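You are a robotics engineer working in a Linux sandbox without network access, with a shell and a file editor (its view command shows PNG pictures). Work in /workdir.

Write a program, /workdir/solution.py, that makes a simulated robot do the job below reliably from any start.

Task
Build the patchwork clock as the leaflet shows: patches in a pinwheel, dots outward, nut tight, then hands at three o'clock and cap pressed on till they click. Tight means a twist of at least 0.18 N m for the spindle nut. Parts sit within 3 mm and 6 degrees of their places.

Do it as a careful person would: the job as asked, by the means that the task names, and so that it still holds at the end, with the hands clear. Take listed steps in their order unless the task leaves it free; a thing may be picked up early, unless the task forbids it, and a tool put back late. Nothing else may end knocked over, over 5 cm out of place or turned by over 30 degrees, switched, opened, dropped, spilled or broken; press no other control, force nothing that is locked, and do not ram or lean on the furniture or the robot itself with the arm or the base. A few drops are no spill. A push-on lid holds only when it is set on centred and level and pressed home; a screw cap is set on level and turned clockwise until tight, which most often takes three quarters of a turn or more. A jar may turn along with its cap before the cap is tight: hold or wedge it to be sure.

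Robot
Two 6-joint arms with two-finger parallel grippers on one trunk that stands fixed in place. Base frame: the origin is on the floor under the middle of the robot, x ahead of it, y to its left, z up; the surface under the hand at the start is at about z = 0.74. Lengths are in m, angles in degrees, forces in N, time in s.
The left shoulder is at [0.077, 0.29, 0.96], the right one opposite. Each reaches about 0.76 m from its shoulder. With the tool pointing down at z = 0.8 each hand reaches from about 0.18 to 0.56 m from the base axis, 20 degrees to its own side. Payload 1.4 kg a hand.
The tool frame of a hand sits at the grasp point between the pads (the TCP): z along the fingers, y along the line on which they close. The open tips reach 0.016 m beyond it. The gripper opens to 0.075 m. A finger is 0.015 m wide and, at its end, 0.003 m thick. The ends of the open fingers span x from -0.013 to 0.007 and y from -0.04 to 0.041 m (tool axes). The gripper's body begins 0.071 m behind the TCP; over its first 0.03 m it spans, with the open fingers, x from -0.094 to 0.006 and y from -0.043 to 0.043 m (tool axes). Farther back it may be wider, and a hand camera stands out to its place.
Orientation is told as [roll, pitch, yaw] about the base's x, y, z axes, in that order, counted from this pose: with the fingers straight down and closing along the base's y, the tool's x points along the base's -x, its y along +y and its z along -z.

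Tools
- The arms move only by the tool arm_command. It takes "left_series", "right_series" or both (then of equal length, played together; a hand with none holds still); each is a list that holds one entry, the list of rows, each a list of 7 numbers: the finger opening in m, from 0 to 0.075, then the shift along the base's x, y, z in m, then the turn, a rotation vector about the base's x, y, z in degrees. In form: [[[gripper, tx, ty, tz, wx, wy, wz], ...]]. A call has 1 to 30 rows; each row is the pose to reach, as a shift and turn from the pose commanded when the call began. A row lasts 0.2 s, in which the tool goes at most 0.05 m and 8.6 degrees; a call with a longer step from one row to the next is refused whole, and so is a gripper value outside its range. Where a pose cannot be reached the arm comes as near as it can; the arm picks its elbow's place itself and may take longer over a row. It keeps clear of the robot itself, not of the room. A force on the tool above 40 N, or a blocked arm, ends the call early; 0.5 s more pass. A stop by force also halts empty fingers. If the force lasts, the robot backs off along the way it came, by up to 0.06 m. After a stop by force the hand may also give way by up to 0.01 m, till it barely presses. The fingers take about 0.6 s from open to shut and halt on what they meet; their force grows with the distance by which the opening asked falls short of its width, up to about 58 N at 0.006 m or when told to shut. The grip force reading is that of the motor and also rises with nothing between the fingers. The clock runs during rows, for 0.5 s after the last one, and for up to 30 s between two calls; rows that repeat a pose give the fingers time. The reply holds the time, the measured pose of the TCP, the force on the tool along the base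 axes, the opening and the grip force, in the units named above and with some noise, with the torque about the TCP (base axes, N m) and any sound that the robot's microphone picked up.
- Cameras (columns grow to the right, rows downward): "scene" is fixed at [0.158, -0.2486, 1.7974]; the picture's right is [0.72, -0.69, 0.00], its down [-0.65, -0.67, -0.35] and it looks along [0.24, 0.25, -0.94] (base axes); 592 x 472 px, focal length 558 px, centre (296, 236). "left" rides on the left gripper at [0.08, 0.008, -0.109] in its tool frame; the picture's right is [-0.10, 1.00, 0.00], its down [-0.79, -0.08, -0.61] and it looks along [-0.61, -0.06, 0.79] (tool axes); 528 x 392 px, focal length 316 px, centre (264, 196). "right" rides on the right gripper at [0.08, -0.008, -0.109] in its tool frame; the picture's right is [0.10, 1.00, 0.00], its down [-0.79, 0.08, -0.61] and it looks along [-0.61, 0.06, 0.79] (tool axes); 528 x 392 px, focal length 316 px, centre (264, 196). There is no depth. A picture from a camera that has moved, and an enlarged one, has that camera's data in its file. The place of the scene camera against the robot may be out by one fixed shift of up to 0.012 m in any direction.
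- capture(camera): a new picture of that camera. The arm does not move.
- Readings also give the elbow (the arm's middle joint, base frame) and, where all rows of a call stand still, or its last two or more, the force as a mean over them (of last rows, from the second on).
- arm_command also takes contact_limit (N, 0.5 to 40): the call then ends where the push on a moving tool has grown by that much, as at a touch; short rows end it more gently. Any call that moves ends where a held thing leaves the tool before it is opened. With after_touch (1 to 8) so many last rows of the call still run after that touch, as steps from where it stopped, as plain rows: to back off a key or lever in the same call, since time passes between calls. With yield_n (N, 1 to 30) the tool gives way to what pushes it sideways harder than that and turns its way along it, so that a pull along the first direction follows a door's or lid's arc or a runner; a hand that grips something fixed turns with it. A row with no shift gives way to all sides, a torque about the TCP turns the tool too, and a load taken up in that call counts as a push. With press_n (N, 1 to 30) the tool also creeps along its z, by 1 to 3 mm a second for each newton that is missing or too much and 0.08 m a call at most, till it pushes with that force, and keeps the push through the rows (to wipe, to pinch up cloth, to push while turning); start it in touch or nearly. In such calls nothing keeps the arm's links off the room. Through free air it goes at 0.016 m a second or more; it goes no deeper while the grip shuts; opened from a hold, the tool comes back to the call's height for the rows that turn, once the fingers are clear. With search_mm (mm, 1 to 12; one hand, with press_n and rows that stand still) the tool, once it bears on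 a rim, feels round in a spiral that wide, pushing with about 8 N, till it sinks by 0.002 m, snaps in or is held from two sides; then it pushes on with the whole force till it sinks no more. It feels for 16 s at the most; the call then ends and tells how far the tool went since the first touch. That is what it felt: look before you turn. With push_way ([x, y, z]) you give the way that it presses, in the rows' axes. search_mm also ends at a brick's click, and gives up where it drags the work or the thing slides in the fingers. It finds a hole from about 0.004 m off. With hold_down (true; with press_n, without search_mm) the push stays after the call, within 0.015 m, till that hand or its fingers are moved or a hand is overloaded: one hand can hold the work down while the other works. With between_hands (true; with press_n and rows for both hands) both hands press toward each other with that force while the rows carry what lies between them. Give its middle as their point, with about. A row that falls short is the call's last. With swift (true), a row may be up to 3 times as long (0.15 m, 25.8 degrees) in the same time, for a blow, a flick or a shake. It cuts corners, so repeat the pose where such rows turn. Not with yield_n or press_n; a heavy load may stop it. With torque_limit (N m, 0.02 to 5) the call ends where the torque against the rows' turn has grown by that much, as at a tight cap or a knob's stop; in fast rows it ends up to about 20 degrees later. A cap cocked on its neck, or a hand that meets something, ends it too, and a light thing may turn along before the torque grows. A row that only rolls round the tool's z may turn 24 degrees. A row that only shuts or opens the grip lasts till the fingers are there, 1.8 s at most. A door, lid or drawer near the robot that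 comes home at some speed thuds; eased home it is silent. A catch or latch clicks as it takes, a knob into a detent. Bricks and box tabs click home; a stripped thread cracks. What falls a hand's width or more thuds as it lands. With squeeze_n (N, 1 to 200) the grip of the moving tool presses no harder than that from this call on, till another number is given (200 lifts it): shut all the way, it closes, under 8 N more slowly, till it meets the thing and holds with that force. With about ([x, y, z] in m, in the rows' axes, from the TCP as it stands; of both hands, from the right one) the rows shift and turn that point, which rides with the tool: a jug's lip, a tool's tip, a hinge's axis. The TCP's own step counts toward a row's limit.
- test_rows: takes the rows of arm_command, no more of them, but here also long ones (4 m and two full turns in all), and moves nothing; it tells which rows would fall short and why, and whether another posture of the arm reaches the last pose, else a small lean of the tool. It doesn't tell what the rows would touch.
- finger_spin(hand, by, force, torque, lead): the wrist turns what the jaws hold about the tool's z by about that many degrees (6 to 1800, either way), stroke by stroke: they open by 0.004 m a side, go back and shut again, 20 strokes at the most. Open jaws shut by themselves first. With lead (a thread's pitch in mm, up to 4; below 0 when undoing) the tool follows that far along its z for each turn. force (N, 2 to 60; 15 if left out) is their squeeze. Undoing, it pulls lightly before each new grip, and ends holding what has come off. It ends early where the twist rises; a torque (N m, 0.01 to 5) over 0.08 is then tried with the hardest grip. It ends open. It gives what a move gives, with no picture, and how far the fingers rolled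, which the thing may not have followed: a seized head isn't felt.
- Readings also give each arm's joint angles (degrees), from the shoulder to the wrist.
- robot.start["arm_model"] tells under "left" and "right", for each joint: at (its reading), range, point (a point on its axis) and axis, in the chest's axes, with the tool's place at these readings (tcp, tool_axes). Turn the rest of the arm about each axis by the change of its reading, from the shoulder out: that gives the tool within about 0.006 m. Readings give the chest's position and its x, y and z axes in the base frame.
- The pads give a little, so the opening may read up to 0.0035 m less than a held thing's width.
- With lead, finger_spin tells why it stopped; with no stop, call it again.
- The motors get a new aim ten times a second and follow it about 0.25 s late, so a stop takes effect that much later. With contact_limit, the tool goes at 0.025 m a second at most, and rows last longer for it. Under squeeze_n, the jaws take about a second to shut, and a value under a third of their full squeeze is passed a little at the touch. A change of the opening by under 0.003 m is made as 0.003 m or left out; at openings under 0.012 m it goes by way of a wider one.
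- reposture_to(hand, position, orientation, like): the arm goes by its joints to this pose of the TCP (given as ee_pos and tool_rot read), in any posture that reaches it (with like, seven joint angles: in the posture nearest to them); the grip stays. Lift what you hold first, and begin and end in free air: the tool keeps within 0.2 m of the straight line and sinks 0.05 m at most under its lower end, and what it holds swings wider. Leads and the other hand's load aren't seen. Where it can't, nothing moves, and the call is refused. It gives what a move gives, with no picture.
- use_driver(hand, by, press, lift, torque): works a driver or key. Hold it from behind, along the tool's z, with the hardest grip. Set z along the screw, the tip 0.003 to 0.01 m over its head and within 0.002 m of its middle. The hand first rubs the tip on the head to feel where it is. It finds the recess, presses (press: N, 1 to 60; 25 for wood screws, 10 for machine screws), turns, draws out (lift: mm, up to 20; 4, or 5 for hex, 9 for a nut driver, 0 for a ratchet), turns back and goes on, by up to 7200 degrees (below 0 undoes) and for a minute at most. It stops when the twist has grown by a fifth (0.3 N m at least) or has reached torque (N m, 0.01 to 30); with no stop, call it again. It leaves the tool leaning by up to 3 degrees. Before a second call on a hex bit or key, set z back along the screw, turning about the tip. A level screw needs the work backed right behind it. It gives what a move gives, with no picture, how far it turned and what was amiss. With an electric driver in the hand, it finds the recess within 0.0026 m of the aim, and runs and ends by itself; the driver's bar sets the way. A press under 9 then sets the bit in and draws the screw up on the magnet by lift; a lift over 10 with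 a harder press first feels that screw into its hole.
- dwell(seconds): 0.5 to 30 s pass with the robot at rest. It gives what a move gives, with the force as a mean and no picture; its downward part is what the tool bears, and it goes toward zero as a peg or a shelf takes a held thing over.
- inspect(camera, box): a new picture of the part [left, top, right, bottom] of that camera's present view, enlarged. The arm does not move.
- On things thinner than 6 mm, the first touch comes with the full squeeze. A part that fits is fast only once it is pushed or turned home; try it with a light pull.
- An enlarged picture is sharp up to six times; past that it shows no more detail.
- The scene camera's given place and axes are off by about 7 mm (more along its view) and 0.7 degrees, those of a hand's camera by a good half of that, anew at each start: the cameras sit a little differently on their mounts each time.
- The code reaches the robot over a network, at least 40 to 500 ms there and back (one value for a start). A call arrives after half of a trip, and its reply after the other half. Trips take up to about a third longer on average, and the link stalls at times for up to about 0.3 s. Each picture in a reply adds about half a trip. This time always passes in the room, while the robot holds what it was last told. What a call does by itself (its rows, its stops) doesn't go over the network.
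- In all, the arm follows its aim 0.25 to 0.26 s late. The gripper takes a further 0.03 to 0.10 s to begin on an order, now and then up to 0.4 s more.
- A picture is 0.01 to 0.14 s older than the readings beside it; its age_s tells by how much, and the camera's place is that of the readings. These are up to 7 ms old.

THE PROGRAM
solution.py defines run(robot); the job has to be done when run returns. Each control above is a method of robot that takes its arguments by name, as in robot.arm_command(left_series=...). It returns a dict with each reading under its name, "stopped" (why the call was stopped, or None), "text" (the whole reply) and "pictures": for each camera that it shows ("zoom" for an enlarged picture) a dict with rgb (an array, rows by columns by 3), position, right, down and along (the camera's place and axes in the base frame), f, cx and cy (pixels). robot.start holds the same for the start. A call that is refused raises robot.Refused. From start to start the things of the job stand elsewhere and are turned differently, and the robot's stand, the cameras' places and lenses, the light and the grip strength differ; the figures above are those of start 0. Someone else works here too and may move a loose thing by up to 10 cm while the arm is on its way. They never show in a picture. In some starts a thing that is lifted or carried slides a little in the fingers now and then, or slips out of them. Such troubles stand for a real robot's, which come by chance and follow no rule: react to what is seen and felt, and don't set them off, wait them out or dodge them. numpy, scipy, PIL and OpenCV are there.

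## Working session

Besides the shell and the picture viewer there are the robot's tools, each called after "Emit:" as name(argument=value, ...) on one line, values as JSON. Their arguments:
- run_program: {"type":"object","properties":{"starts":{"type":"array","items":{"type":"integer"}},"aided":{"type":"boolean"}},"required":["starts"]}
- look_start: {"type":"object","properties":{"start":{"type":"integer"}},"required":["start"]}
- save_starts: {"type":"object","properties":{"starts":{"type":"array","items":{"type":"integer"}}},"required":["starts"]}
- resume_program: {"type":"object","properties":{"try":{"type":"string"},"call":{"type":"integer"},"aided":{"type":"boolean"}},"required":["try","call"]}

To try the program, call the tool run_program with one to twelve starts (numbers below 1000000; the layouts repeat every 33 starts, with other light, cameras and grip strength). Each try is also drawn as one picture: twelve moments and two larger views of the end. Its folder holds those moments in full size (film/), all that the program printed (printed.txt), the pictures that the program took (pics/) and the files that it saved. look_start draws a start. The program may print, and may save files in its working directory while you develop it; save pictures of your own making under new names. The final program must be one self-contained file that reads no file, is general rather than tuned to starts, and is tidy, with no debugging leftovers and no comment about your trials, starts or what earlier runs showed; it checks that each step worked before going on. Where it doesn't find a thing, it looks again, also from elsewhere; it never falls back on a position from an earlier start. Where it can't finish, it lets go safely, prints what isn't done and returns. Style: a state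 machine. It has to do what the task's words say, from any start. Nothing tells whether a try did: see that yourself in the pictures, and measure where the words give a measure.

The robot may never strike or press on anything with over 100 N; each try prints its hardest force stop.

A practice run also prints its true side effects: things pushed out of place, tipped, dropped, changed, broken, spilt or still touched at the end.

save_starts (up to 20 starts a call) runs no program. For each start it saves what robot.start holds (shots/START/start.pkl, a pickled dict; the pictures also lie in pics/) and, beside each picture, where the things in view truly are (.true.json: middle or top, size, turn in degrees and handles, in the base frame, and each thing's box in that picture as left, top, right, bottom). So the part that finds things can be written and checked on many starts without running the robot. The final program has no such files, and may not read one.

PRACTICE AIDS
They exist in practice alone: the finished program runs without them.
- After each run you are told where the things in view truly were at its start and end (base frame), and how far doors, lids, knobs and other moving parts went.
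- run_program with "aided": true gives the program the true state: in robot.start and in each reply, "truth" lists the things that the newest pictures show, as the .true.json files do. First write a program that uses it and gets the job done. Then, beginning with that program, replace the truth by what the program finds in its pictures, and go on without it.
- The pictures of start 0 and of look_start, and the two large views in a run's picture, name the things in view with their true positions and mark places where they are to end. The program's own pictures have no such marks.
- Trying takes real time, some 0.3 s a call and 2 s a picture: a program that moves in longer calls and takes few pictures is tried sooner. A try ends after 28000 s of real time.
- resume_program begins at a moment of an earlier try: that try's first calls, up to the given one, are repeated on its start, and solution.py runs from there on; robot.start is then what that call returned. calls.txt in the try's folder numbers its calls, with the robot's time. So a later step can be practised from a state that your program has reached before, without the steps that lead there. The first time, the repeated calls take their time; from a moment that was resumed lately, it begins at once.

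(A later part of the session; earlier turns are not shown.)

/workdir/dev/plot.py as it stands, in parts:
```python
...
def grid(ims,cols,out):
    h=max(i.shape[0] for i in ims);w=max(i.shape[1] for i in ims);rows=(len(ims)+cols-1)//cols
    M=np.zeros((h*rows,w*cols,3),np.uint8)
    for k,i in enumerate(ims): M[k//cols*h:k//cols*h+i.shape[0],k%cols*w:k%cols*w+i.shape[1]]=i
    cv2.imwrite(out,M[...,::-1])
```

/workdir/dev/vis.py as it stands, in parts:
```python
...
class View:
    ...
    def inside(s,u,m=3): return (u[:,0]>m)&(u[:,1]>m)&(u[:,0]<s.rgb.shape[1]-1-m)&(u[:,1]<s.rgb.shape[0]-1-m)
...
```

Emit:
run_program(starts=[0,3,5,8,13,23,29,30], aided=true)

```text
start 0: the program ran to its end; ended at 121 s after 113 calls; force stops 0; side effects: none; picture: runs/012_start0/film.png
truly, at the start (base frame, m): clock board middle [0.452, 0.096, 0.782], turned -92.0 degrees; clock patch middle [0.357, 0.254, 0.756], turned 99.0 degrees; clock patch middle [0.391, 0.432, 0.755], turned 138.0 degrees; clock patch middle [0.544, 0.248, 0.758], turned 166.0 degrees; clock patch middle [0.52, 0.409, 0.758], turned -87.0 degrees; hour strip middle [0.575, -0.072, 0.753], turned -134.0 degrees; hour strip middle [0.478, -0.238, 0.753], turned -103.0 degrees; hour strip middle [0.55, -0.158, 0.753], turned -90.0 degrees; hour strip middle [0.576, -0.215, 0.753], turned 174.0 degrees; centre square middle [0.49, -0.089, 0.755], turned -135.0 degrees; spindle nut middle [0.46, -0.13, 0.75], turned 180.0 degrees; hour hand middle [0.381, -0.059, 0.757], turned 158.0 degrees; minute hand middle [0.347, -0.19, 0.752], turned 90.0 degrees; spindle cap middle [0.496, -0.173, 0.752], turned 54.0 degrees; patch board middle [0.464, 0.317, 0.743], turned -90.0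 degrees; clock parts board middle [0.48, -0.13, 0.746], turned -90.0 degrees
truly, at the end (base frame, m): clock board middle [0.452, 0.096, 0.782], turned -92.0 degrees; clock patch middle [0.357, 0.254, 0.756], turned 99.0 degrees; clock patch middle [0.391, 0.432, 0.755], turned 138.0 degrees; clock patch middle [0.544, 0.248, 0.758], turned 166.0 degrees; clock patch middle [0.52, 0.409, 0.758], turned -87.0 degrees; hour strip middle [0.575, -0.072, 0.753], turned -134.0 degrees; hour strip middle [0.478, -0.238, 0.753], turned -103.0 degrees; hour strip middle [0.55, -0.158, 0.753], turned -90.0 degrees; hour strip middle [0.576, -0.215, 0.753], turned 174.0 degrees; centre square middle [0.49, -0.089, 0.755], turned -135.0 degrees; spindle nut middle [0.46, -0.13, 0.75], turned 180.0 degrees; hour hand middle [0.381, -0.059, 0.757], turned 158.0 degrees; minute hand middle [0.347, -0.19, 0.752], turned 90.0 degrees; spindle cap middle [0.496, -0.173, 0.752], turned 54.0 degrees; patch board middle [0.464, 0.317, 0.743], turned -90.0 degrees; clock parts board middle [0.48, -0.13, 0.746], turned -90.0 degrees

start 3: the program ran to its end; ended at 173 s after 115 calls; force stops 0; side effects: none; picture: runs/012_start3/film.png
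truly, at the start (base frame, m): clock board middle [0.504, 0.044, 0.782], turned -99.0 degrees; clock patch middle [0.415, 0.215, 0.758], turned 0.0 degrees; clock patch middle [0.415, 0.315, 0.758], turned -90.0 degrees; clock patch middle [0.561, 0.211, 0.758], turned -113.0 degrees; clock patch middle [0.496, 0.34, 0.758], turned -106.0 degrees; hour strip middle [0.566, -0.09, 0.753], turned 48.0 degrees; hour strip middle [0.55, -0.152, 0.753], turned -90.0 degrees; hour strip middle [0.55, -0.208, 0.753], turned -90.0 degrees; hour strip middle [0.576, -0.257, 0.753], turned -97.0 degrees; centre square middle [0.475, -0.134, 0.755], turned -40.0 degrees; spindle nut middle [0.46, -0.18, 0.75], turned 180.0 degrees; hour hand middle [0.416, -0.108, 0.754], turned 45.0 degrees; minute hand middle [0.355, -0.235, 0.745], turned 93.0 degrees; spindle cap middle [0.46, -0.25, 0.752], turned 180.0 degrees; clock parts board middle [0.48, -0.18, 0.746], turned -90.0 degrees; patch board middle [0.465, 0.265, 0.743], turned -90.0 degrees
truly, at the end (base frame, m): clock board middle [0.504, 0.044, 0.782], turned -99.0 degrees; clock patch middle [0.415, 0.215, 0.758], turned 0.0 degrees; clock patch middle [0.415, 0.315, 0.758], turned -90.0 degrees; clock patch middle [0.561, 0.211, 0.758], turned -113.0 degrees; clock patch middle [0.496, 0.34, 0.758], turned -106.0 degrees; hour strip middle [0.566, -0.09, 0.753], turned 48.0 degrees; hour strip middle [0.55, -0.152, 0.753], turned -90.0 degrees; hour strip middle [0.532, -0.184, 0.753], turned -91.0 degrees; hour strip middle [0.576, -0.257, 0.753], turned -97.0 degrees; centre square middle [0.475, -0.134, 0.755], turned -40.0 degrees; spindle nut middle [0.46, -0.18, 0.75], turned 180.0 degrees; hour hand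 middle [0.416, -0.108, 0.754], turned 45.0 degrees; minute hand middle [0.355, -0.235, 0.745], turned 93.0 degrees; spindle cap middle [0.46, -0.25, 0.752], turned 180.0 degrees; patch board middle [0.465, 0.265, 0.743], turned -90.0 degrees; clock parts board middle [0.48, -0.18, 0.746], turned -90.0 degrees

start 5: the program ran to its end; ended at 139 s after 117 calls; force stops 0; side effects: none; picture: runs/012_start5/film.png
truly, at the start (base frame, m): clock board middle [0.497, 0.107, 0.782], turned -92.0 degrees; clock patch middle [0.473, 0.285, 0.758], turned -32.0 degrees; clock patch middle [0.485, 0.433, 0.752], turned -106.0 degrees; clock patch middle [0.643, 0.269, 0.752], turned 165.0 degrees; clock patch middle [0.562, 0.3, 0.758], turned -173.0 degrees; hour strip middle [0.6, -0.046, 0.753], turned -90.0 degrees; hour strip middle [0.497, -0.068, 0.753], turned 131.0 degrees; hour strip middle [0.635, -0.175, 0.753], turned 156.0 degrees; hour strip middle [0.58, -0.237, 0.753], turned -83.0 degrees; centre square middle [0.478, -0.174, 0.755], turned -88.0 degrees; spindle nut middle [0.544, -0.125, 0.75], turned 27.0 degrees; hour hand middle [0.408, -0.089, 0.748], turned -87.0 degrees; minute hand middle [0.398, -0.174, 0.748], turned -154.0 degrees; spindle cap middle [0.51, -0.2, 0.752], turned 180.0 degrees; patch board middle [0.515, 0.315, 0.743], turned -90.0 degrees
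truly, at the end (base frame, m): clock board middle [0.497, 0.107, 0.782], turned -92.0 degrees; clock patch middle [0.473, 0.285, 0.758], turned -32.0 degrees; clock patch middle [0.485, 0.433, 0.752], turned -106.0 degrees; clock patch middle [0.643, 0.269, 0.752], turned 165.0 degrees; clock patch middle [0.562, 0.3, 0.758], turned -173.0 degrees; hour strip middle [0.6, -0.046, 0.753], turned -90.0 degrees; hour strip middle [0.497, -0.068, 0.753], turned 131.0 degrees; hour strip middle [0.635, -0.175, 0.753], turned 156.0 degrees; hour strip middle [0.58, -0.237, 0.753], turned -83.0 degrees; centre square middle [0.478, -0.174, 0.755], turned -88.0 degrees; spindle nut middle [0.544, -0.125, 0.75], turned 27.0 degrees; hour hand middle [0.408, -0.089, 0.748], turned -87.0 degrees; minute hand middle [0.398, -0.174, 0.748], turned -154.0 degrees; spindle cap middle [0.51, -0.2, 0.752], turned 180.0 degrees; patch board middle [0.515, 0.315, 0.743], turned -90.0 degrees; clock parts board middle [0.53, -0.13, 0.746], turned -90.0 degrees

start 8: the program ran to its end; ended at 152 s after 113 calls; force stops 0; side effects: none; picture: runs/012_start8/film.png
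truly, at the start (base frame, m): clock board middle [0.45, 0.156, 0.782], turned -93.0 degrees; clock patch middle [0.369, 0.337, 0.758], turned 115.0 degrees; clock patch middle [0.353, 0.47, 0.755], turned -80.0 degrees; clock patch middle [0.584, 0.356, 0.752], turned -7.0 degrees; clock patch middle [0.548, 0.453, 0.758], turned 80.0 degrees; hour strip middle [0.355, 0.04, 0.748], turned 124.0 degrees; hour strip middle [0.55, -0.052, 0.753], turned -90.0 degrees; hour strip middle [0.578, 0.023, 0.753], turned -19.0 degrees; hour strip middle [0.536, -0.185, 0.753], turned 145.0 degrees; centre square middle [0.495, 0.025, 0.755], turned 88.0 degrees; spindle nut middle [0.439, -0.071, 0.75], turned 147.0 degrees; hour hand middle [0.361, -0.022, 0.753], turned 163.0 degrees; minute hand middle [0.399, -0.121, 0.757], turned -98.0 degrees; spindle cap middle [0.46, -0.15, 0.752], turned 180.0 degrees; clock parts board middle [0.48, -0.08, 0.746], turned -90.0 degrees; patch board middle [0.465, 0.365, 0.743], turned -90.0 degrees
truly, at the end (base frame, m): clock board middle [0.515, 0.159, 0.782], turned -93.0 degrees; clock patch middle [0.369, 0.337, 0.758], turned 115.0 degrees; clock patch middle [0.584, 0.356, 0.752], turned -7.0 degrees; clock patch middle [0.548, 0.453, 0.758], turned 80.0 degrees; hour strip middle [0.355, 0.04, 0.748], turned 124.0 degrees; hour strip middle [0.55, -0.052, 0.753], turned -90.0 degrees; hour strip middle [0.578, 0.023, 0.753], turned -19.0 degrees; hour strip middle [0.536, -0.185, 0.753], turned 145.0 degrees; centre square middle [0.495, 0.025, 0.755], turned 88.0 degrees; spindle nut middle [0.439, -0.071, 0.75], turned 147.0 degrees; hour hand middle [0.361, -0.022, 0.753], turned 163.0 degrees; minute hand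 middle [0.399, -0.121, 0.757], turned -98.0 degrees; spindle cap middle [0.46, -0.15, 0.752], turned 180.0 degrees; patch board middle [0.465, 0.365, 0.743], turned -90.0 degrees; clock parts board middle [0.48, -0.08, 0.746], turned -90.0 degrees

start 13: the program ran to its end; ended at 128 s after 115 calls; force stops 0; side effects: none; picture: runs/012_start13/film.png
truly, at the start (base frame, m): clock board middle [0.441, 0.057, 0.782], turned -88.0 degrees; clock patch middle [0.416, 0.195, 0.758], turned 171.0 degrees; clock patch middle [0.384, 0.371, 0.757], turned 23.0 degrees; clock patch middle [0.538, 0.247, 0.758], turned 175.0 degrees; clock patch middle [0.577, 0.358, 0.755], turned 94.0 degrees; hour strip middle [0.548, -0.102, 0.753], turned -86.0 degrees; hour strip middle [0.545, -0.165, 0.753], turned -61.0 degrees; hour strip middle [0.556, -0.214, 0.753], turned -86.0 degrees; hour strip middle [0.56, -0.27, 0.753], turned -86.0 degrees; centre square middle [0.47, -0.093, 0.755], turned 126.0 degrees; spindle nut middle [0.48, -0.182, 0.75], turned 46.0 degrees; hour hand middle [0.358, -0.111, 0.75], turned -121.0 degrees; minute hand middle [0.401, -0.231, 0.758], turned 103.0 degrees; spindle cap middle [0.492, -0.28, 0.752], turned -119.0 degrees; patch board middle [0.465, 0.265, 0.743], turned -90.0 degrees; clock parts board middle [0.484, -0.191, 0.746], turned -86.0 degrees
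truly, at the end (base frame, m): clock board middle [0.441, 0.057, 0.782], turned -88.0 degrees; clock patch middle [0.416, 0.195, 0.758], turned 171.0 degrees; clock patch middle [0.384, 0.371, 0.757], turned 23.0 degrees; clock patch middle [0.538, 0.247, 0.758], turned 175.0 degrees; clock patch middle [0.577, 0.358, 0.755], turned 94.0 degrees; hour strip middle [0.548, -0.102, 0.753], turned -86.0 degrees; hour strip middle [0.545, -0.165, 0.753], turned -61.0 degrees; hour strip middle [0.556, -0.214, 0.753], turned -86.0 degrees; hour strip middle [0.56, -0.27, 0.753], turned -86.0 degrees; centre square middle [0.47, -0.093, 0.755], turned 126.0 degrees; spindle nut middle [0.48, -0.182, 0.75], turned 46.0 degrees; hour hand middle [0.358, -0.111, 0.75], turned -121.0 degrees; minute hand middle [0.401, -0.231, 0.758], turned 103.0 degrees; spindle cap middle [0.492, -0.28, 0.752], turned -119.0 degrees; patch board middle [0.465, 0.265, 0.743], turned -90.0 degrees; clock parts board middle [0.484, -0.191, 0.746], turned -86.0 degrees

start 23: the program ran to its end; ended at 123 s after 114 calls; force stops 0; side effects: none; picture: runs/012_start23/film.png
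truly, at the start (base frame, m): clock board middle [0.389, 0.048, 0.782], turned -95.0 degrees; clock patch middle [0.397, 0.199, 0.758], turned -129.0 degrees; clock patch middle [0.334, 0.293, 0.752], turned 127.0 degrees; clock patch middle [0.498, 0.216, 0.758], turned -19.0 degrees; clock patch middle [0.529, 0.347, 0.758], turned 136.0 degrees; hour strip middle [0.578, -0.108, 0.753], turned -24.0 degrees; hour strip middle [0.504, -0.142, 0.753], turned -82.0 degrees; hour strip middle [0.528, -0.195, 0.753], turned -69.0 degrees; hour strip middle [0.576, -0.261, 0.753], turned -20.0 degrees; centre square middle [0.444, -0.09, 0.755], turned -41.0 degrees; spindle nut middle [0.442, -0.183, 0.75], turned 5.0 degrees; hour hand middle [0.385, -0.114, 0.757], turned -90.0 degrees; minute hand middle [0.355, -0.226, 0.745], turned -106.0 degrees; spindle cap middle [0.436, -0.282, 0.752], turned 114.0 degrees; clock parts board middle [0.48, -0.18, 0.746], turned -90.0 degrees; patch board middle [0.469, 0.265, 0.743], turned -88.0 degrees
truly, at the end (base frame, m): clock board middle [0.389, 0.048, 0.782], turned -95.0 degrees; clock patch middle [0.397, 0.199, 0.758], turned -129.0 degrees; clock patch middle [0.334, 0.293, 0.752], turned 127.0 degrees; clock patch middle [0.498, 0.216, 0.758], turned -19.0 degrees; clock patch middle [0.529, 0.347, 0.758], turned 136.0 degrees; hour strip middle [0.578, -0.108, 0.753], turned -24.0 degrees; hour strip middle [0.504, -0.142, 0.753], turned -82.0 degrees; hour strip middle [0.528, -0.195, 0.753], turned -69.0 degrees; hour strip middle [0.576, -0.261, 0.753], turned -20.0 degrees; centre square middle [0.444, -0.09, 0.755], turned -41.0 degrees; spindle nut middle [0.442, -0.183, 0.75], turned 5.0 degrees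; hour hand middle [0.385, -0.114, 0.757], turned -90.0 degrees; minute hand middle [0.355, -0.226, 0.745], turned -106.0 degrees; spindle cap middle [0.436, -0.282, 0.752], turned 114.0 degrees; patch board middle [0.469, 0.265, 0.743], turned -88.0 degrees; clock parts board middle [0.48, -0.18, 0.746], turned -90.0 degrees

start 29: the program ran to its end; ended at 131 s after 114 calls; force stops 0; side effects: none; picture: runs/012_start29/film.png
truly, at the start (base frame, m): clock board middle [0.391, 0.044, 0.782], turned 82.0 degrees; clock patch middle [0.382, 0.22, 0.758], turned -84.0 degrees; clock patch middle [0.407, 0.347, 0.758], turned 123.0 degrees; clock patch middle [0.581, 0.18, 0.755], turned 158.0 degrees; clock patch middle [0.532, 0.348, 0.758], turned 137.0 degrees; hour strip middle [0.569, -0.071, 0.753], turned 64.0 degrees; hour strip middle [0.52, -0.146, 0.753], turned 90.0 degrees; hour strip middle [0.55, -0.208, 0.753], turned -90.0 degrees; hour strip middle [0.55, -0.264, 0.753], turned -90.0 degrees; centre square middle [0.413, -0.158, 0.755], turned 8.0 degrees; spindle nut middle [0.46, -0.18, 0.75], turned 180.0 degrees; hour hand middle [0.373, -0.11, 0.757], turned 22.0 degrees; minute hand middle [0.297, -0.208, 0.744], turned -158.0 degrees; spindle cap middle [0.475, -0.26, 0.752], turned -47.0 degrees; patch board middle [0.465, 0.265, 0.743], turned -90.0 degrees; clock parts board middle [0.48, -0.18, 0.746], turned -90.0 degrees
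truly, at the end (base frame, m): clock board middle [0.391, 0.044, 0.782], turned 82.0 degrees; clock patch middle [0.382, 0.22, 0.758], turned -84.0 degrees; clock patch middle [0.407, 0.347, 0.758], turned 123.0 degrees; clock patch middle [0.581, 0.18, 0.755], turned 158.0 degrees; clock patch middle [0.532, 0.348, 0.758], turned 137.0 degrees; hour strip middle [0.569, -0.071, 0.753], turned 64.0 degrees; hour strip middle [0.52, -0.146, 0.753], turned 90.0 degrees; hour strip middle [0.55, -0.208, 0.753], turned -90.0 degrees; hour strip middle [0.55, -0.264, 0.753], turned -90.0 degrees; centre square middle [0.413, -0.158, 0.755], turned 8.0 degrees; spindle nut middle [0.46, -0.18, 0.75], turned 180.0 degrees; hour hand middle [0.373, -0.11, 0.757], turned 22.0 degrees; minute hand middle [0.297, -0.208, 0.744], turned -158.0 degrees; spindle cap middle [0.475, -0.26, 0.752], turned -47.0 degrees; patch board middle [0.465, 0.265, 0.743], turned -90.0 degrees; clock parts board middle [0.48, -0.18, 0.746], turned -90.0 degrees

start 30: the program ran to its end; ended at 137 s after 114 calls; force stops 0; side effects: none; picture: runs/012_start30/film.png
truly, at the start (base frame, m): clock board middle [0.492, 0.05, 0.782], turned 86.0 degrees; clock patch middle [0.359, 0.263, 0.757], turned 56.0 degrees; clock patch middle [0.377, 0.361, 0.758], turned -102.0 degrees; clock patch middle [0.523, 0.245, 0.758], turned 133.0 degrees; clock patch middle [0.595, 0.342, 0.752], turned 69.0 degrees; hour strip middle [0.52, -0.097, 0.753], turned 124.0 degrees; hour strip middle [0.45, -0.235, 0.753], turned -74.0 degrees; hour strip middle [0.56, -0.221, 0.753], turned -96.0 degrees; hour strip middle [0.519, -0.286, 0.753], turned -2.0 degrees; centre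 square middle [0.445, -0.083, 0.755], turned 127.0 degrees; spindle nut middle [0.464, -0.149, 0.75], turned -94.0 degrees; hour hand middle [0.402, -0.101, 0.754], turned -79.0 degrees; minute hand middle [0.354, -0.18, 0.748], turned -29.0 degrees; spindle cap middle [0.479, -0.282, 0.752], turned 104.0 degrees; patch board middle [0.465, 0.265, 0.743], turned -90.0 degrees; clock parts board middle [0.482, -0.178, 0.746], turned -88.0 degrees
truly, at the end (base frame, m): clock board middle [0.492, 0.05, 0.782], turned 86.0 degrees; clock patch middle [0.359, 0.263, 0.757], turned 56.0 degrees; clock patch middle [0.377, 0.361, 0.758], turned -102.0 degrees; clock patch middle [0.523, 0.245, 0.758], turned 133.0 degrees; clock patch middle [0.595, 0.342, 0.752], turned 69.0 degrees; hour strip middle [0.52, -0.097, 0.753], turned 124.0 degrees; hour strip middle [0.45, -0.235, 0.753], turned -74.0 degrees; hour strip middle [0.56, -0.221, 0.753], turned -96.0 degrees; hour strip middle [0.519, -0.286, 0.753], turned -2.0 degrees; centre square middle [0.445, -0.083, 0.755], turned 127.0 degrees; spindle nut middle [0.464, -0.149, 0.75], turned -94.0 degrees; hour hand middle [0.402, -0.101, 0.754], turned -79.0 degrees; minute hand middle [0.354, -0.18, 0.748], turned -29.0 degrees; spindle cap middle [0.479, -0.282, 0.752], turned 104.0 degrees; patch board middle [0.465, 0.265, 0.743], turned -90.0 degrees; clock parts board middle [0.482, -0.178, 0.746], turned -88.0 degrees
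```

```bash
cd /workdir/dev; stat -c '%y %n' ../runs/012*/solution.py ../runs/012*/log.pkl | cut -c12-19,36-; cat > show2.py <<'E'
import pickle,glob,sys
from plot import *
ims=[]
for f in sorted(glob.glob('../runs/012*/log.pkl')):
    ims+=[p['rgb'] for p in pickle.load(open(f,'rb')) if p['tag']=='part' and p['thing']['name'].split()[-1] in sys.argv[1:]]
grid([cv2.resize(i,None,fx=.85,fy=.85,interpolation=cv2.INTER_AREA) for i in ims[::2][:16]],4,'m1.png')
E
python3 show2.py hand
```

```text
23:58:19 ../runs/012_start0/solution.py
23:58:35 ../runs/012_start13/solution.py
23:58:20 ../runs/012_start23/solution.py
23:58:20 ../runs/012_start29/solution.py
23:58:35 ../runs/012_start3/solution.py
23:58:20 ../runs/012_start30/solution.py
23:58:35 ../runs/012_start5/solution.py
23:58:35 ../runs/012_start8/solution.py
23:59:48 ../runs/012_start0/log.pkl
00:00:02 ../runs/012_start13/log.pkl
23:59:49 ../runs/012_start23/log.pkl
23:59:52 ../runs/012_start29/log.pkl
00:00:24 ../runs/012_start3/log.pkl
23:59:55 ../runs/012_start30/log.pkl
00:00:09 ../runs/012_start5/log.pkl
00:00:14 ../runs/012_start8/log.pkl
```

View /workdir/dev/m1.png

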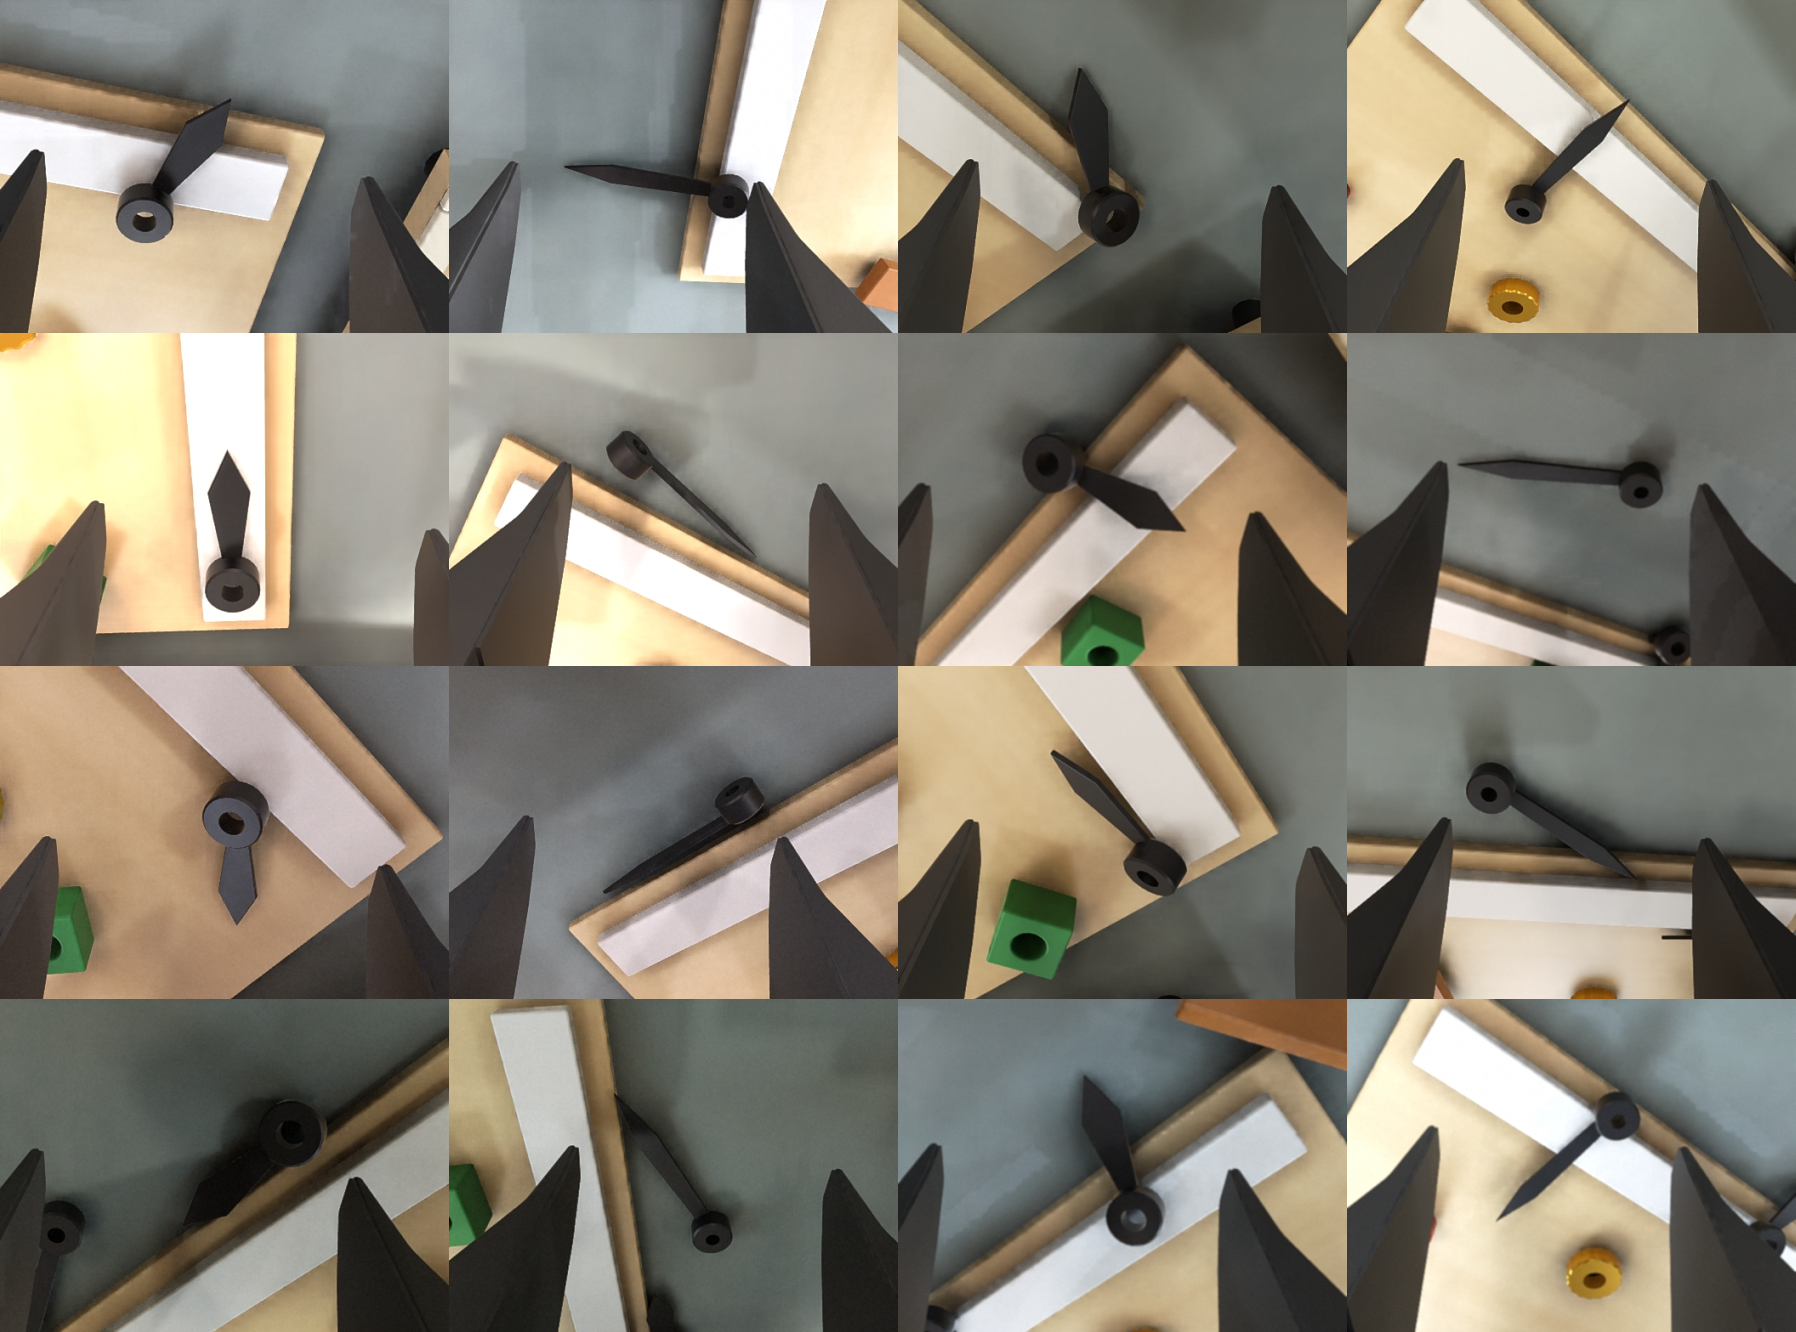

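```bash
cd /workdir/src && cat > a_geometry.py <<'E'
"""Builds the patchwork clock with two soft arms, guided by their hand cameras.

Lengths are in millimetres and angles in degrees; metres appear only in the calls to the robot.
A pose is a 4 x 4 matrix.
"""
import itertools
import math

import cv2
import numpy as np
from scipy.spatial import ConvexHull

cv2.setNumThreads(1)

# ---------------------------------------------------------------- geometry

X, Y, Z = np.eye(3)
DOWN = np.diag([-1.0, 1.0, -1.0])
DEG = math.pi / 180
norm = np.linalg.norm


def unit(v):
    return v / np.maximum(norm(v, axis=-1, keepdims=True), 1e-12)


def rx(a):
    c, s = math.cos(a * DEG), math.sin(a * DEG)
    return np.array([[1, 0, 0], [0, c, -s], [0, s, c]])


def ry(a):
    c, s = math.cos(a * DEG), math.sin(a * DEG)
    return np.array([[c, 0, s], [0, 1, 0], [-s, 0, c]])


def rz(a):
    c, s = math.cos(a * DEG), math.sin(a * DEG)
    return np.array([[c, -s, 0], [s, c, 0], [0, 0, 1]])


def turn(vector):
    return cv2.Rodrigues(np.asarray(vector, float) * DEG)[0]


def turn_vector(R):
    v = np.array([R[2, 1] - R[1, 2], R[0, 2] - R[2, 0], R[1, 0] - R[0, 1]]) / 2
    sine, cosine = norm(v), (np.trace(R) - 1) / 2
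    if cosine < -0.99:
        return cv2.Rodrigues(np.ascontiguousarray(R))[0].ravel() / DEG
    return v * (math.atan2(sine, cosine) / max(sine, 1e-12) / DEG)


def turn_onto(a, b):
    """The shortest turn that takes direction a to direction b."""
    return turn(unit(np.cross(a, b) + 1e-11 * X) * angle(a, b))


def angle(a, b):
    return math.atan2(norm(np.cross(a, b)), np.dot(a, b)) / DEG


def wrap(a, period=360):
    return (a + period / 2) % period - period / 2


def pose(R=np.eye(3), p=(0, 0, 0)):
    T = np.eye(4)
    T[:3, :3], T[:3, 3] = R, p
    return T


def inv(T):
    return pose(T[:3, :3].T, -T[:3, :3].T @ T[:3, 3])


def apply(T, points):
    return np.asarray(points) @ T[:3, :3].T + T[:3, 3]


def shifted(T, shift):
    return pose(T[:3, :3], T[:3, 3] + shift)


def stepped(T, step):
    """T shifted by step[:3] and turned about its own origin by step[3:]."""
    return pose(turn(step[3:]) @ T[:3, :3], T[:3, 3] + step[:3])


def step_between(A, B):
    return np.r_[B[:3, 3] - A[:3, 3], turn_vector(B[:3, :3] @ A[:3, :3].T)]


def tilt_of(T):
    return angle(T[:3, 2], Z)


def yaw_of(T):
    return math.atan2(T[1, 0] - T[0, 1], T[0, 0] + T[1, 1]) / DEG


def levelled(T):
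    return pose(rz(yaw_of(T)), T[:3, 3])


def rectangle(half_x, half_y, x=0.0, y=0.0):
    return np.array([(1, 1), (-1, 1), (-1, -1), (1, -1)]) * (half_x, half_y) + (x, y)


def circle(radius, count=20, x=0.0, y=0.0):
    a = (np.arange(count) + 0.5) * 2 * math.pi / count
    return np.c_[np.cos(a), np.sin(a)] * radius + (x, y)


def at_height(outline, z):
    return np.c_[outline, np.full(len(outline), float(z))]


class Hull:
    """A convex body."""

    def __init__(self, corners, planes=None):
        self.corners = np.asarray(corners, float)
        if planes is None:
            planes = np.unique(ConvexHull(self.corners).equations.round(5), axis=0)
        self.planes = planes

    @classmethod
    def prism(cls, outline, bottom, top):
        return cls(np.r_[at_height(outline, bottom), at_height(outline, top)])

    def moved(self, T):
        return Hull(apply(T, self.corners), self.planes @ inv(T))

    def distance(self, points):
        """A lower bound of each point's distance, negative inside."""
        return (points @ self.planes[:, :3].T + self.planes[:, 3]).max(-1)

    def entry(self, rays, margin=0.0):
        """How far from the origin each unit ray enters the body; infinite for a miss."""
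        slope = rays @ self.planes[:, :3].T
        reach = (margin - self.planes[:, 3]) / np.where(np.abs(slope) < 1e-9, 1e-9, slope)
        enter = np.where(slope < 0, reach, 0).max(1)
        leave = np.where(slope >= 0, reach, np.inf).min(1)
        return np.where(enter < leave, enter, np.inf)


def first_hit(hulls, rays, margin=0.0):
    hit = np.full(len(rays), np.inf)
    for hull in hulls:
        hit = np.minimum(hit, hull.entry(rays, margin))
    return hit
E
cat > b_shapes.py <<'E'
from a_geometry import *  #DEV


# ---------------------------------------------------------------- what the things look like

OUTLINE, CREASE, LIGHT_INSIDE, DARK_INSIDE = range(4)
BODY, LIGHT, OTHER = 1, 2, 3


class Shape:
    """A rigid thing: convex pieces, marks on its faces and points along its edges."""

    def __init__(self, colour, spacing=2.0):
        self.colour, self.spacing = colour, spacing
        self.pieces, self.labels, self.marks, self.drums = [], [], [], []
        self.edges = np.zeros((0, 16))

    @property
    def corners(self):
        return np.vstack([piece.corners for piece in self.pieces])

    def hulls(self, T):
        return [piece.moved(T) for piece in self.pieces]

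    def _add(self, points, tangent, normal_a, normal_b, rounding, kind, weight):
        vectors = np.broadcast_arrays(points, tangent, normal_a, normal_b)
        numbers = np.tile([rounding, kind, weight, len(self.pieces) - 1], (len(points), 1))
        self.edges = np.vstack([self.edges, np.hstack([*vectors, numbers])])

    def _line(self, a, b, *rest):
        count = max(1, int(norm(b - a) / self.spacing))
        share = (np.arange(count)[:, None] + 1) / (count + 1)
        self._add(a + (b - a) * share, unit(b - a), *rest)

    def bulk(self, outline, bottom, top, label=OTHER):
        self.pieces.append(Hull.prism(outline, bottom, top))
        self.labels.append(label)
        return self

    def block(self, outline, bottom, top, rounding, foot_weight=1.0):
        """An upright convex prism with rounded edges; the outline runs anticlockwise."""
        self.bulk(outline, bottom, top, BODY)
        corners = at_height(outline, 0)
        out = np.cross(unit(np.roll(corners, -1, 0) - corners), Z)
        before = np.roll(out, 1, 0)
        corners -= rounding * (out + before) / (1 + (out * before).sum(1))[:, None]
        low, high = Z * (bottom + rounding), Z * (top - rounding)
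        for a, b, side, last in zip(corners, np.roll(corners, -1, 0), out, before):
            self._line(a + high, b + high, side, Z, rounding, OUTLINE, 1)
            self._line(a + low, b + low, side, -Z, rounding, OUTLINE, foot_weight)
            if top - bottom > 2 * self.spacing:
                self._line(a + low, a + high, side, last, rounding, OUTLINE, foot_weight)
        return self

    def rim(self, radius, z, slope_a, slope_b, rounding, weight=1.0):
        """A circular edge between two faces whose normals rise by the two slopes."""
        out = at_height(circle(1, int(2 * math.pi * radius / self.spacing)), 0)
        a, b = (out * math.cos(s * DEG) + Z * math.sin(s * DEG) for s in (slope_a, slope_b))
        self._add(out * radius + Z * z, np.cross(Z, out), a, b, rounding, OUTLINE, weight)
        return self

    def drum(self, radius, bottom, top, rounding):
        self.bulk(circle(radius), bottom, top, BODY)
        self.rim(radius - rounding, top - rounding, 0, 90, rounding)
        self.rim(radius - rounding, bottom + rounding, 0, -90, rounding)
        self.drums.append((radius, bottom + rounding, top - rounding, len(self.pieces) - 1))
        return self

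    def mark(self, outline, z, kind, weight=1.0, facing=1):
        """A print or an opening on a level face; the outline runs anticlockwise."""
        corners = at_height(outline, z)
        for a, b in zip(corners, np.roll(corners, -1, 0)):
            self._line(a, b, np.cross(unit(b - a), Z), Z * facing, 0, kind, weight)
        self.marks.append((corners, Z * facing, LIGHT if kind == LIGHT_INSIDE else OTHER))
        return self

    def visible_edges(self, T):
        """Points, tangents, outward directions, kinds and weights seen by a camera at the origin."""
        eye = inv(T)[:3, 3]
        point, tangent, a, b = (self.edges[:, i:i + 3] for i in range(0, 12, 3))
        rounding, kind, weight, owner = self.edges[:, 12:].T
        sight = unit(eye - point)
        front_a, front_b = (a * sight).sum(1), (b * sight).sum(1)
        solid = kind == OUTLINE
        crease = solid & (np.minimum(front_a, front_b) > 0.15)
        keep = np.where(solid, crease | (front_a * front_b < 0), front_b > 0.15)
        across = unit(np.cross(tangent, sight))
        across *= np.sign((across * (a + b)).sum(1))[:, None]
        out = np.where(crease[:, None], unit(a + b), np.where(solid[:, None], across, a))
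        rows = [np.c_[point + out * rounding[:, None], tangent, out, np.where(crease, CREASE, kind),
                      np.where(crease, 0.4, 1) * weight, owner][keep]]
        for radius, bottom, top, piece in self.drums:
            if norm(eye[:2]) > 1.5 * radius:
                for side in (-1, 1):
                    out = rz(side * math.acos(radius / norm(eye[:2])) / DEG) @ unit(eye * (1, 1, 0))
                    rows.append([[*(out * radius + Z * z), *Z, *out, OUTLINE, 1, piece]
                                 for z in np.linspace(bottom, top, 7)[1:-1]])
        rows = np.vstack(rows)
        point = apply(T, rows[:, :3])
        keep = rows[:, 10] > 0
        if len(self.pieces) > 1:
            rays, distance = unit(point), norm(point, axis=1)
            for i, hull in enumerate(self.hulls(T)):
                hit = np.where(rows[:, 11] == i, np.inf, hull.entry(rays, 0.2))
                keep &= hit > distance
                if self.labels[i] == BODY:
                    keep &= np.isinf(hit) | (rows[:, 9] != OUTLINE)
        rows, R = rows[keep], T[:3, :3]
        return point[keep], rows[:, 3:6] @ R.T, rows[:, 6:9] @ R.T, rows[:, 9], rows[:, 10]


def patch_shape(colour, half=28.0, top=18.0, rounding=0.8, print_half=27.4, print_top=18.1):
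    """The cream half lies on the side of +y and -x."""
    cream = np.array([(1, 1), (-1, 1), (-1, -1)]) * print_half
    shape = Shape(colour, 2.5).bulk(rectangle(14.5, 14.5), -6, 0)
    return shape.block(rectangle(half, half), 0, top, rounding).mark(cream, print_top, LIGHT_INSIDE)


def strip_shape(half_x=28.0, half_y=11.5, top=8.0, rounding=0.8, dot=5.0, dot_x=19.0, dot_z=8.2):
    shape = Shape("brown").bulk(rectangle(14.5, 5.5), -6, 0)
    shape.block(rectangle(half_x, half_y), 0, top, rounding)
    return shape.mark(circle(dot, 20, dot_x), dot_z, LIGHT_INSIDE)


def square_shape(half=11.5, top=18.0, rounding=0.8, hole=5.7):
    shape = Shape("green", 1.3).block(rectangle(half, half), 0, top, rounding)
    return shape.mark(circle(hole), top, DARK_INSIDE, 0.6).mark(circle(hole), 0, DARK_INSIDE, 0.6, -1)


def nut_shape(radius=12.6, top=9.0, rounding=0.6, hole=5.2):
    shape = Shape("brass", 1.0).drum(radius, 0, top, rounding)
    return shape.mark(circle(hole, 30), top, DARK_INSIDE).mark(circle(hole, 30), 0, DARK_INSIDE, 1, -1)


def cap_shape(radius=7.0, top=11.0, rounding=0.7):
    shape = Shape("red", 0.7).drum(radius, 0, top, rounding)
    return shape.mark(circle(1.9, 12), 0, DARK_INSIDE, 1, -1)


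def hand_shape(radius=9.0, hole=3.7, root=3.0, widest=31.0, width=7.0, tip=46.0, top=9.0, rounding=0.5,
               low=0.0, high=1.8):
    blade = [(7, root), (7, -root), (widest, -width), (tip, 0), (widest, width)]
    shape = Shape("black", 1.0).block(np.array(blade), low, high, 0).drum(radius, 0, top, rounding)
    return shape.mark(circle(hole), top, CREASE, 0.6).mark(circle(hole), 0, CREASE, 0.6, -1)


def clock_shape(half=82.0, top=4.0, bottom=-12.0, rounding=0.8, dot=2.3, dot_z=4.2, dot_at=76.0, pitch=40.2,
                wide=15.0, narrow=6.0):
    """The origin is at the spindle's foot, and x points to twelve o'clock."""
    shape = Shape("wood", 5.0).bulk(rectangle(12, 15, 94), -12, -6)
    shape.bulk(circle(5, 8), 0, 31).bulk(circle(3.5, 8), 31, 57)
    shape.block(rectangle(half, half), bottom, top, rounding, 0.3)
    for quarter in range(4):
        R = rz(90 * quarter)[:2, :2].T
        shape.mark(rectangle(wide, wide, pitch, pitch) @ R, 0, DARK_INSIDE, 0.8)
        shape.mark(rectangle(wide, narrow, pitch) @ R, 0, DARK_INSIDE, 0.8)
        for side in (-1, 1):
            shape.mark(circle(dot, 10, dot_at, side * dot_at / math.sqrt(3)) @ R, dot_z, DARK_INSIDE, 2)
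    return shape


# Height along the tool's z, rear edge along its x and thickness, for sections through a finger.
FINGER_SECTIONS = [(15.8, -4.5, 2.8), (8.5, -9.3, 4.5), (-6, -22, 8.4), (-19, -34, 14.5),
                   (-30, -45, 22), (-42, -63, 33), (-48, -88, 41), (-71, -90, 41)]
FINGER_FRONT = 6.5


def finger_hulls(side):
    rings = [[(x, side * y, z) for x in (rear, FINGER_FRONT) for y in (0, thick)]
             for z, rear, thick in FINGER_SECTIONS]
    return [Hull(a + b) for a, b in zip(rings, rings[1:])]


FINGERS = {side: finger_hulls(side) for side in (-1, 1)}
PALM = Hull.prism(rectangle(50, 48, -44), -90, -57)


def gripper_hulls(opening, T=np.eye(4)):
    return [PALM.moved(T)] + [hull.moved(T @ pose(p=Y * side * opening / 2))
                              for side in (-1, 1) for hull in FINGERS[side]]
E
cd ../dev; python3 - <<'E'
import pickle,glob,sys
from plot import *
ims=[]
for f in sorted(glob.glob('../runs/012*/log.pkl')):
    L=[p for p in pickle.load(open(f,'rb')) if p['tag']=='part']
    row=[]
    for n,k in(('patch',1),('patch',2),('strip',0),('square',0),('nut',0),('cap',0)):
        p=[p for p in L if p['thing']['name'].endswith(n)][k]
        ims.append(cv2.resize(p['rgb'],None,fx=.5,fy=.5,interpolation=cv2.INTER_AREA))
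grid(ims,6,'m1.png')
E
```

```text
(no output)
```

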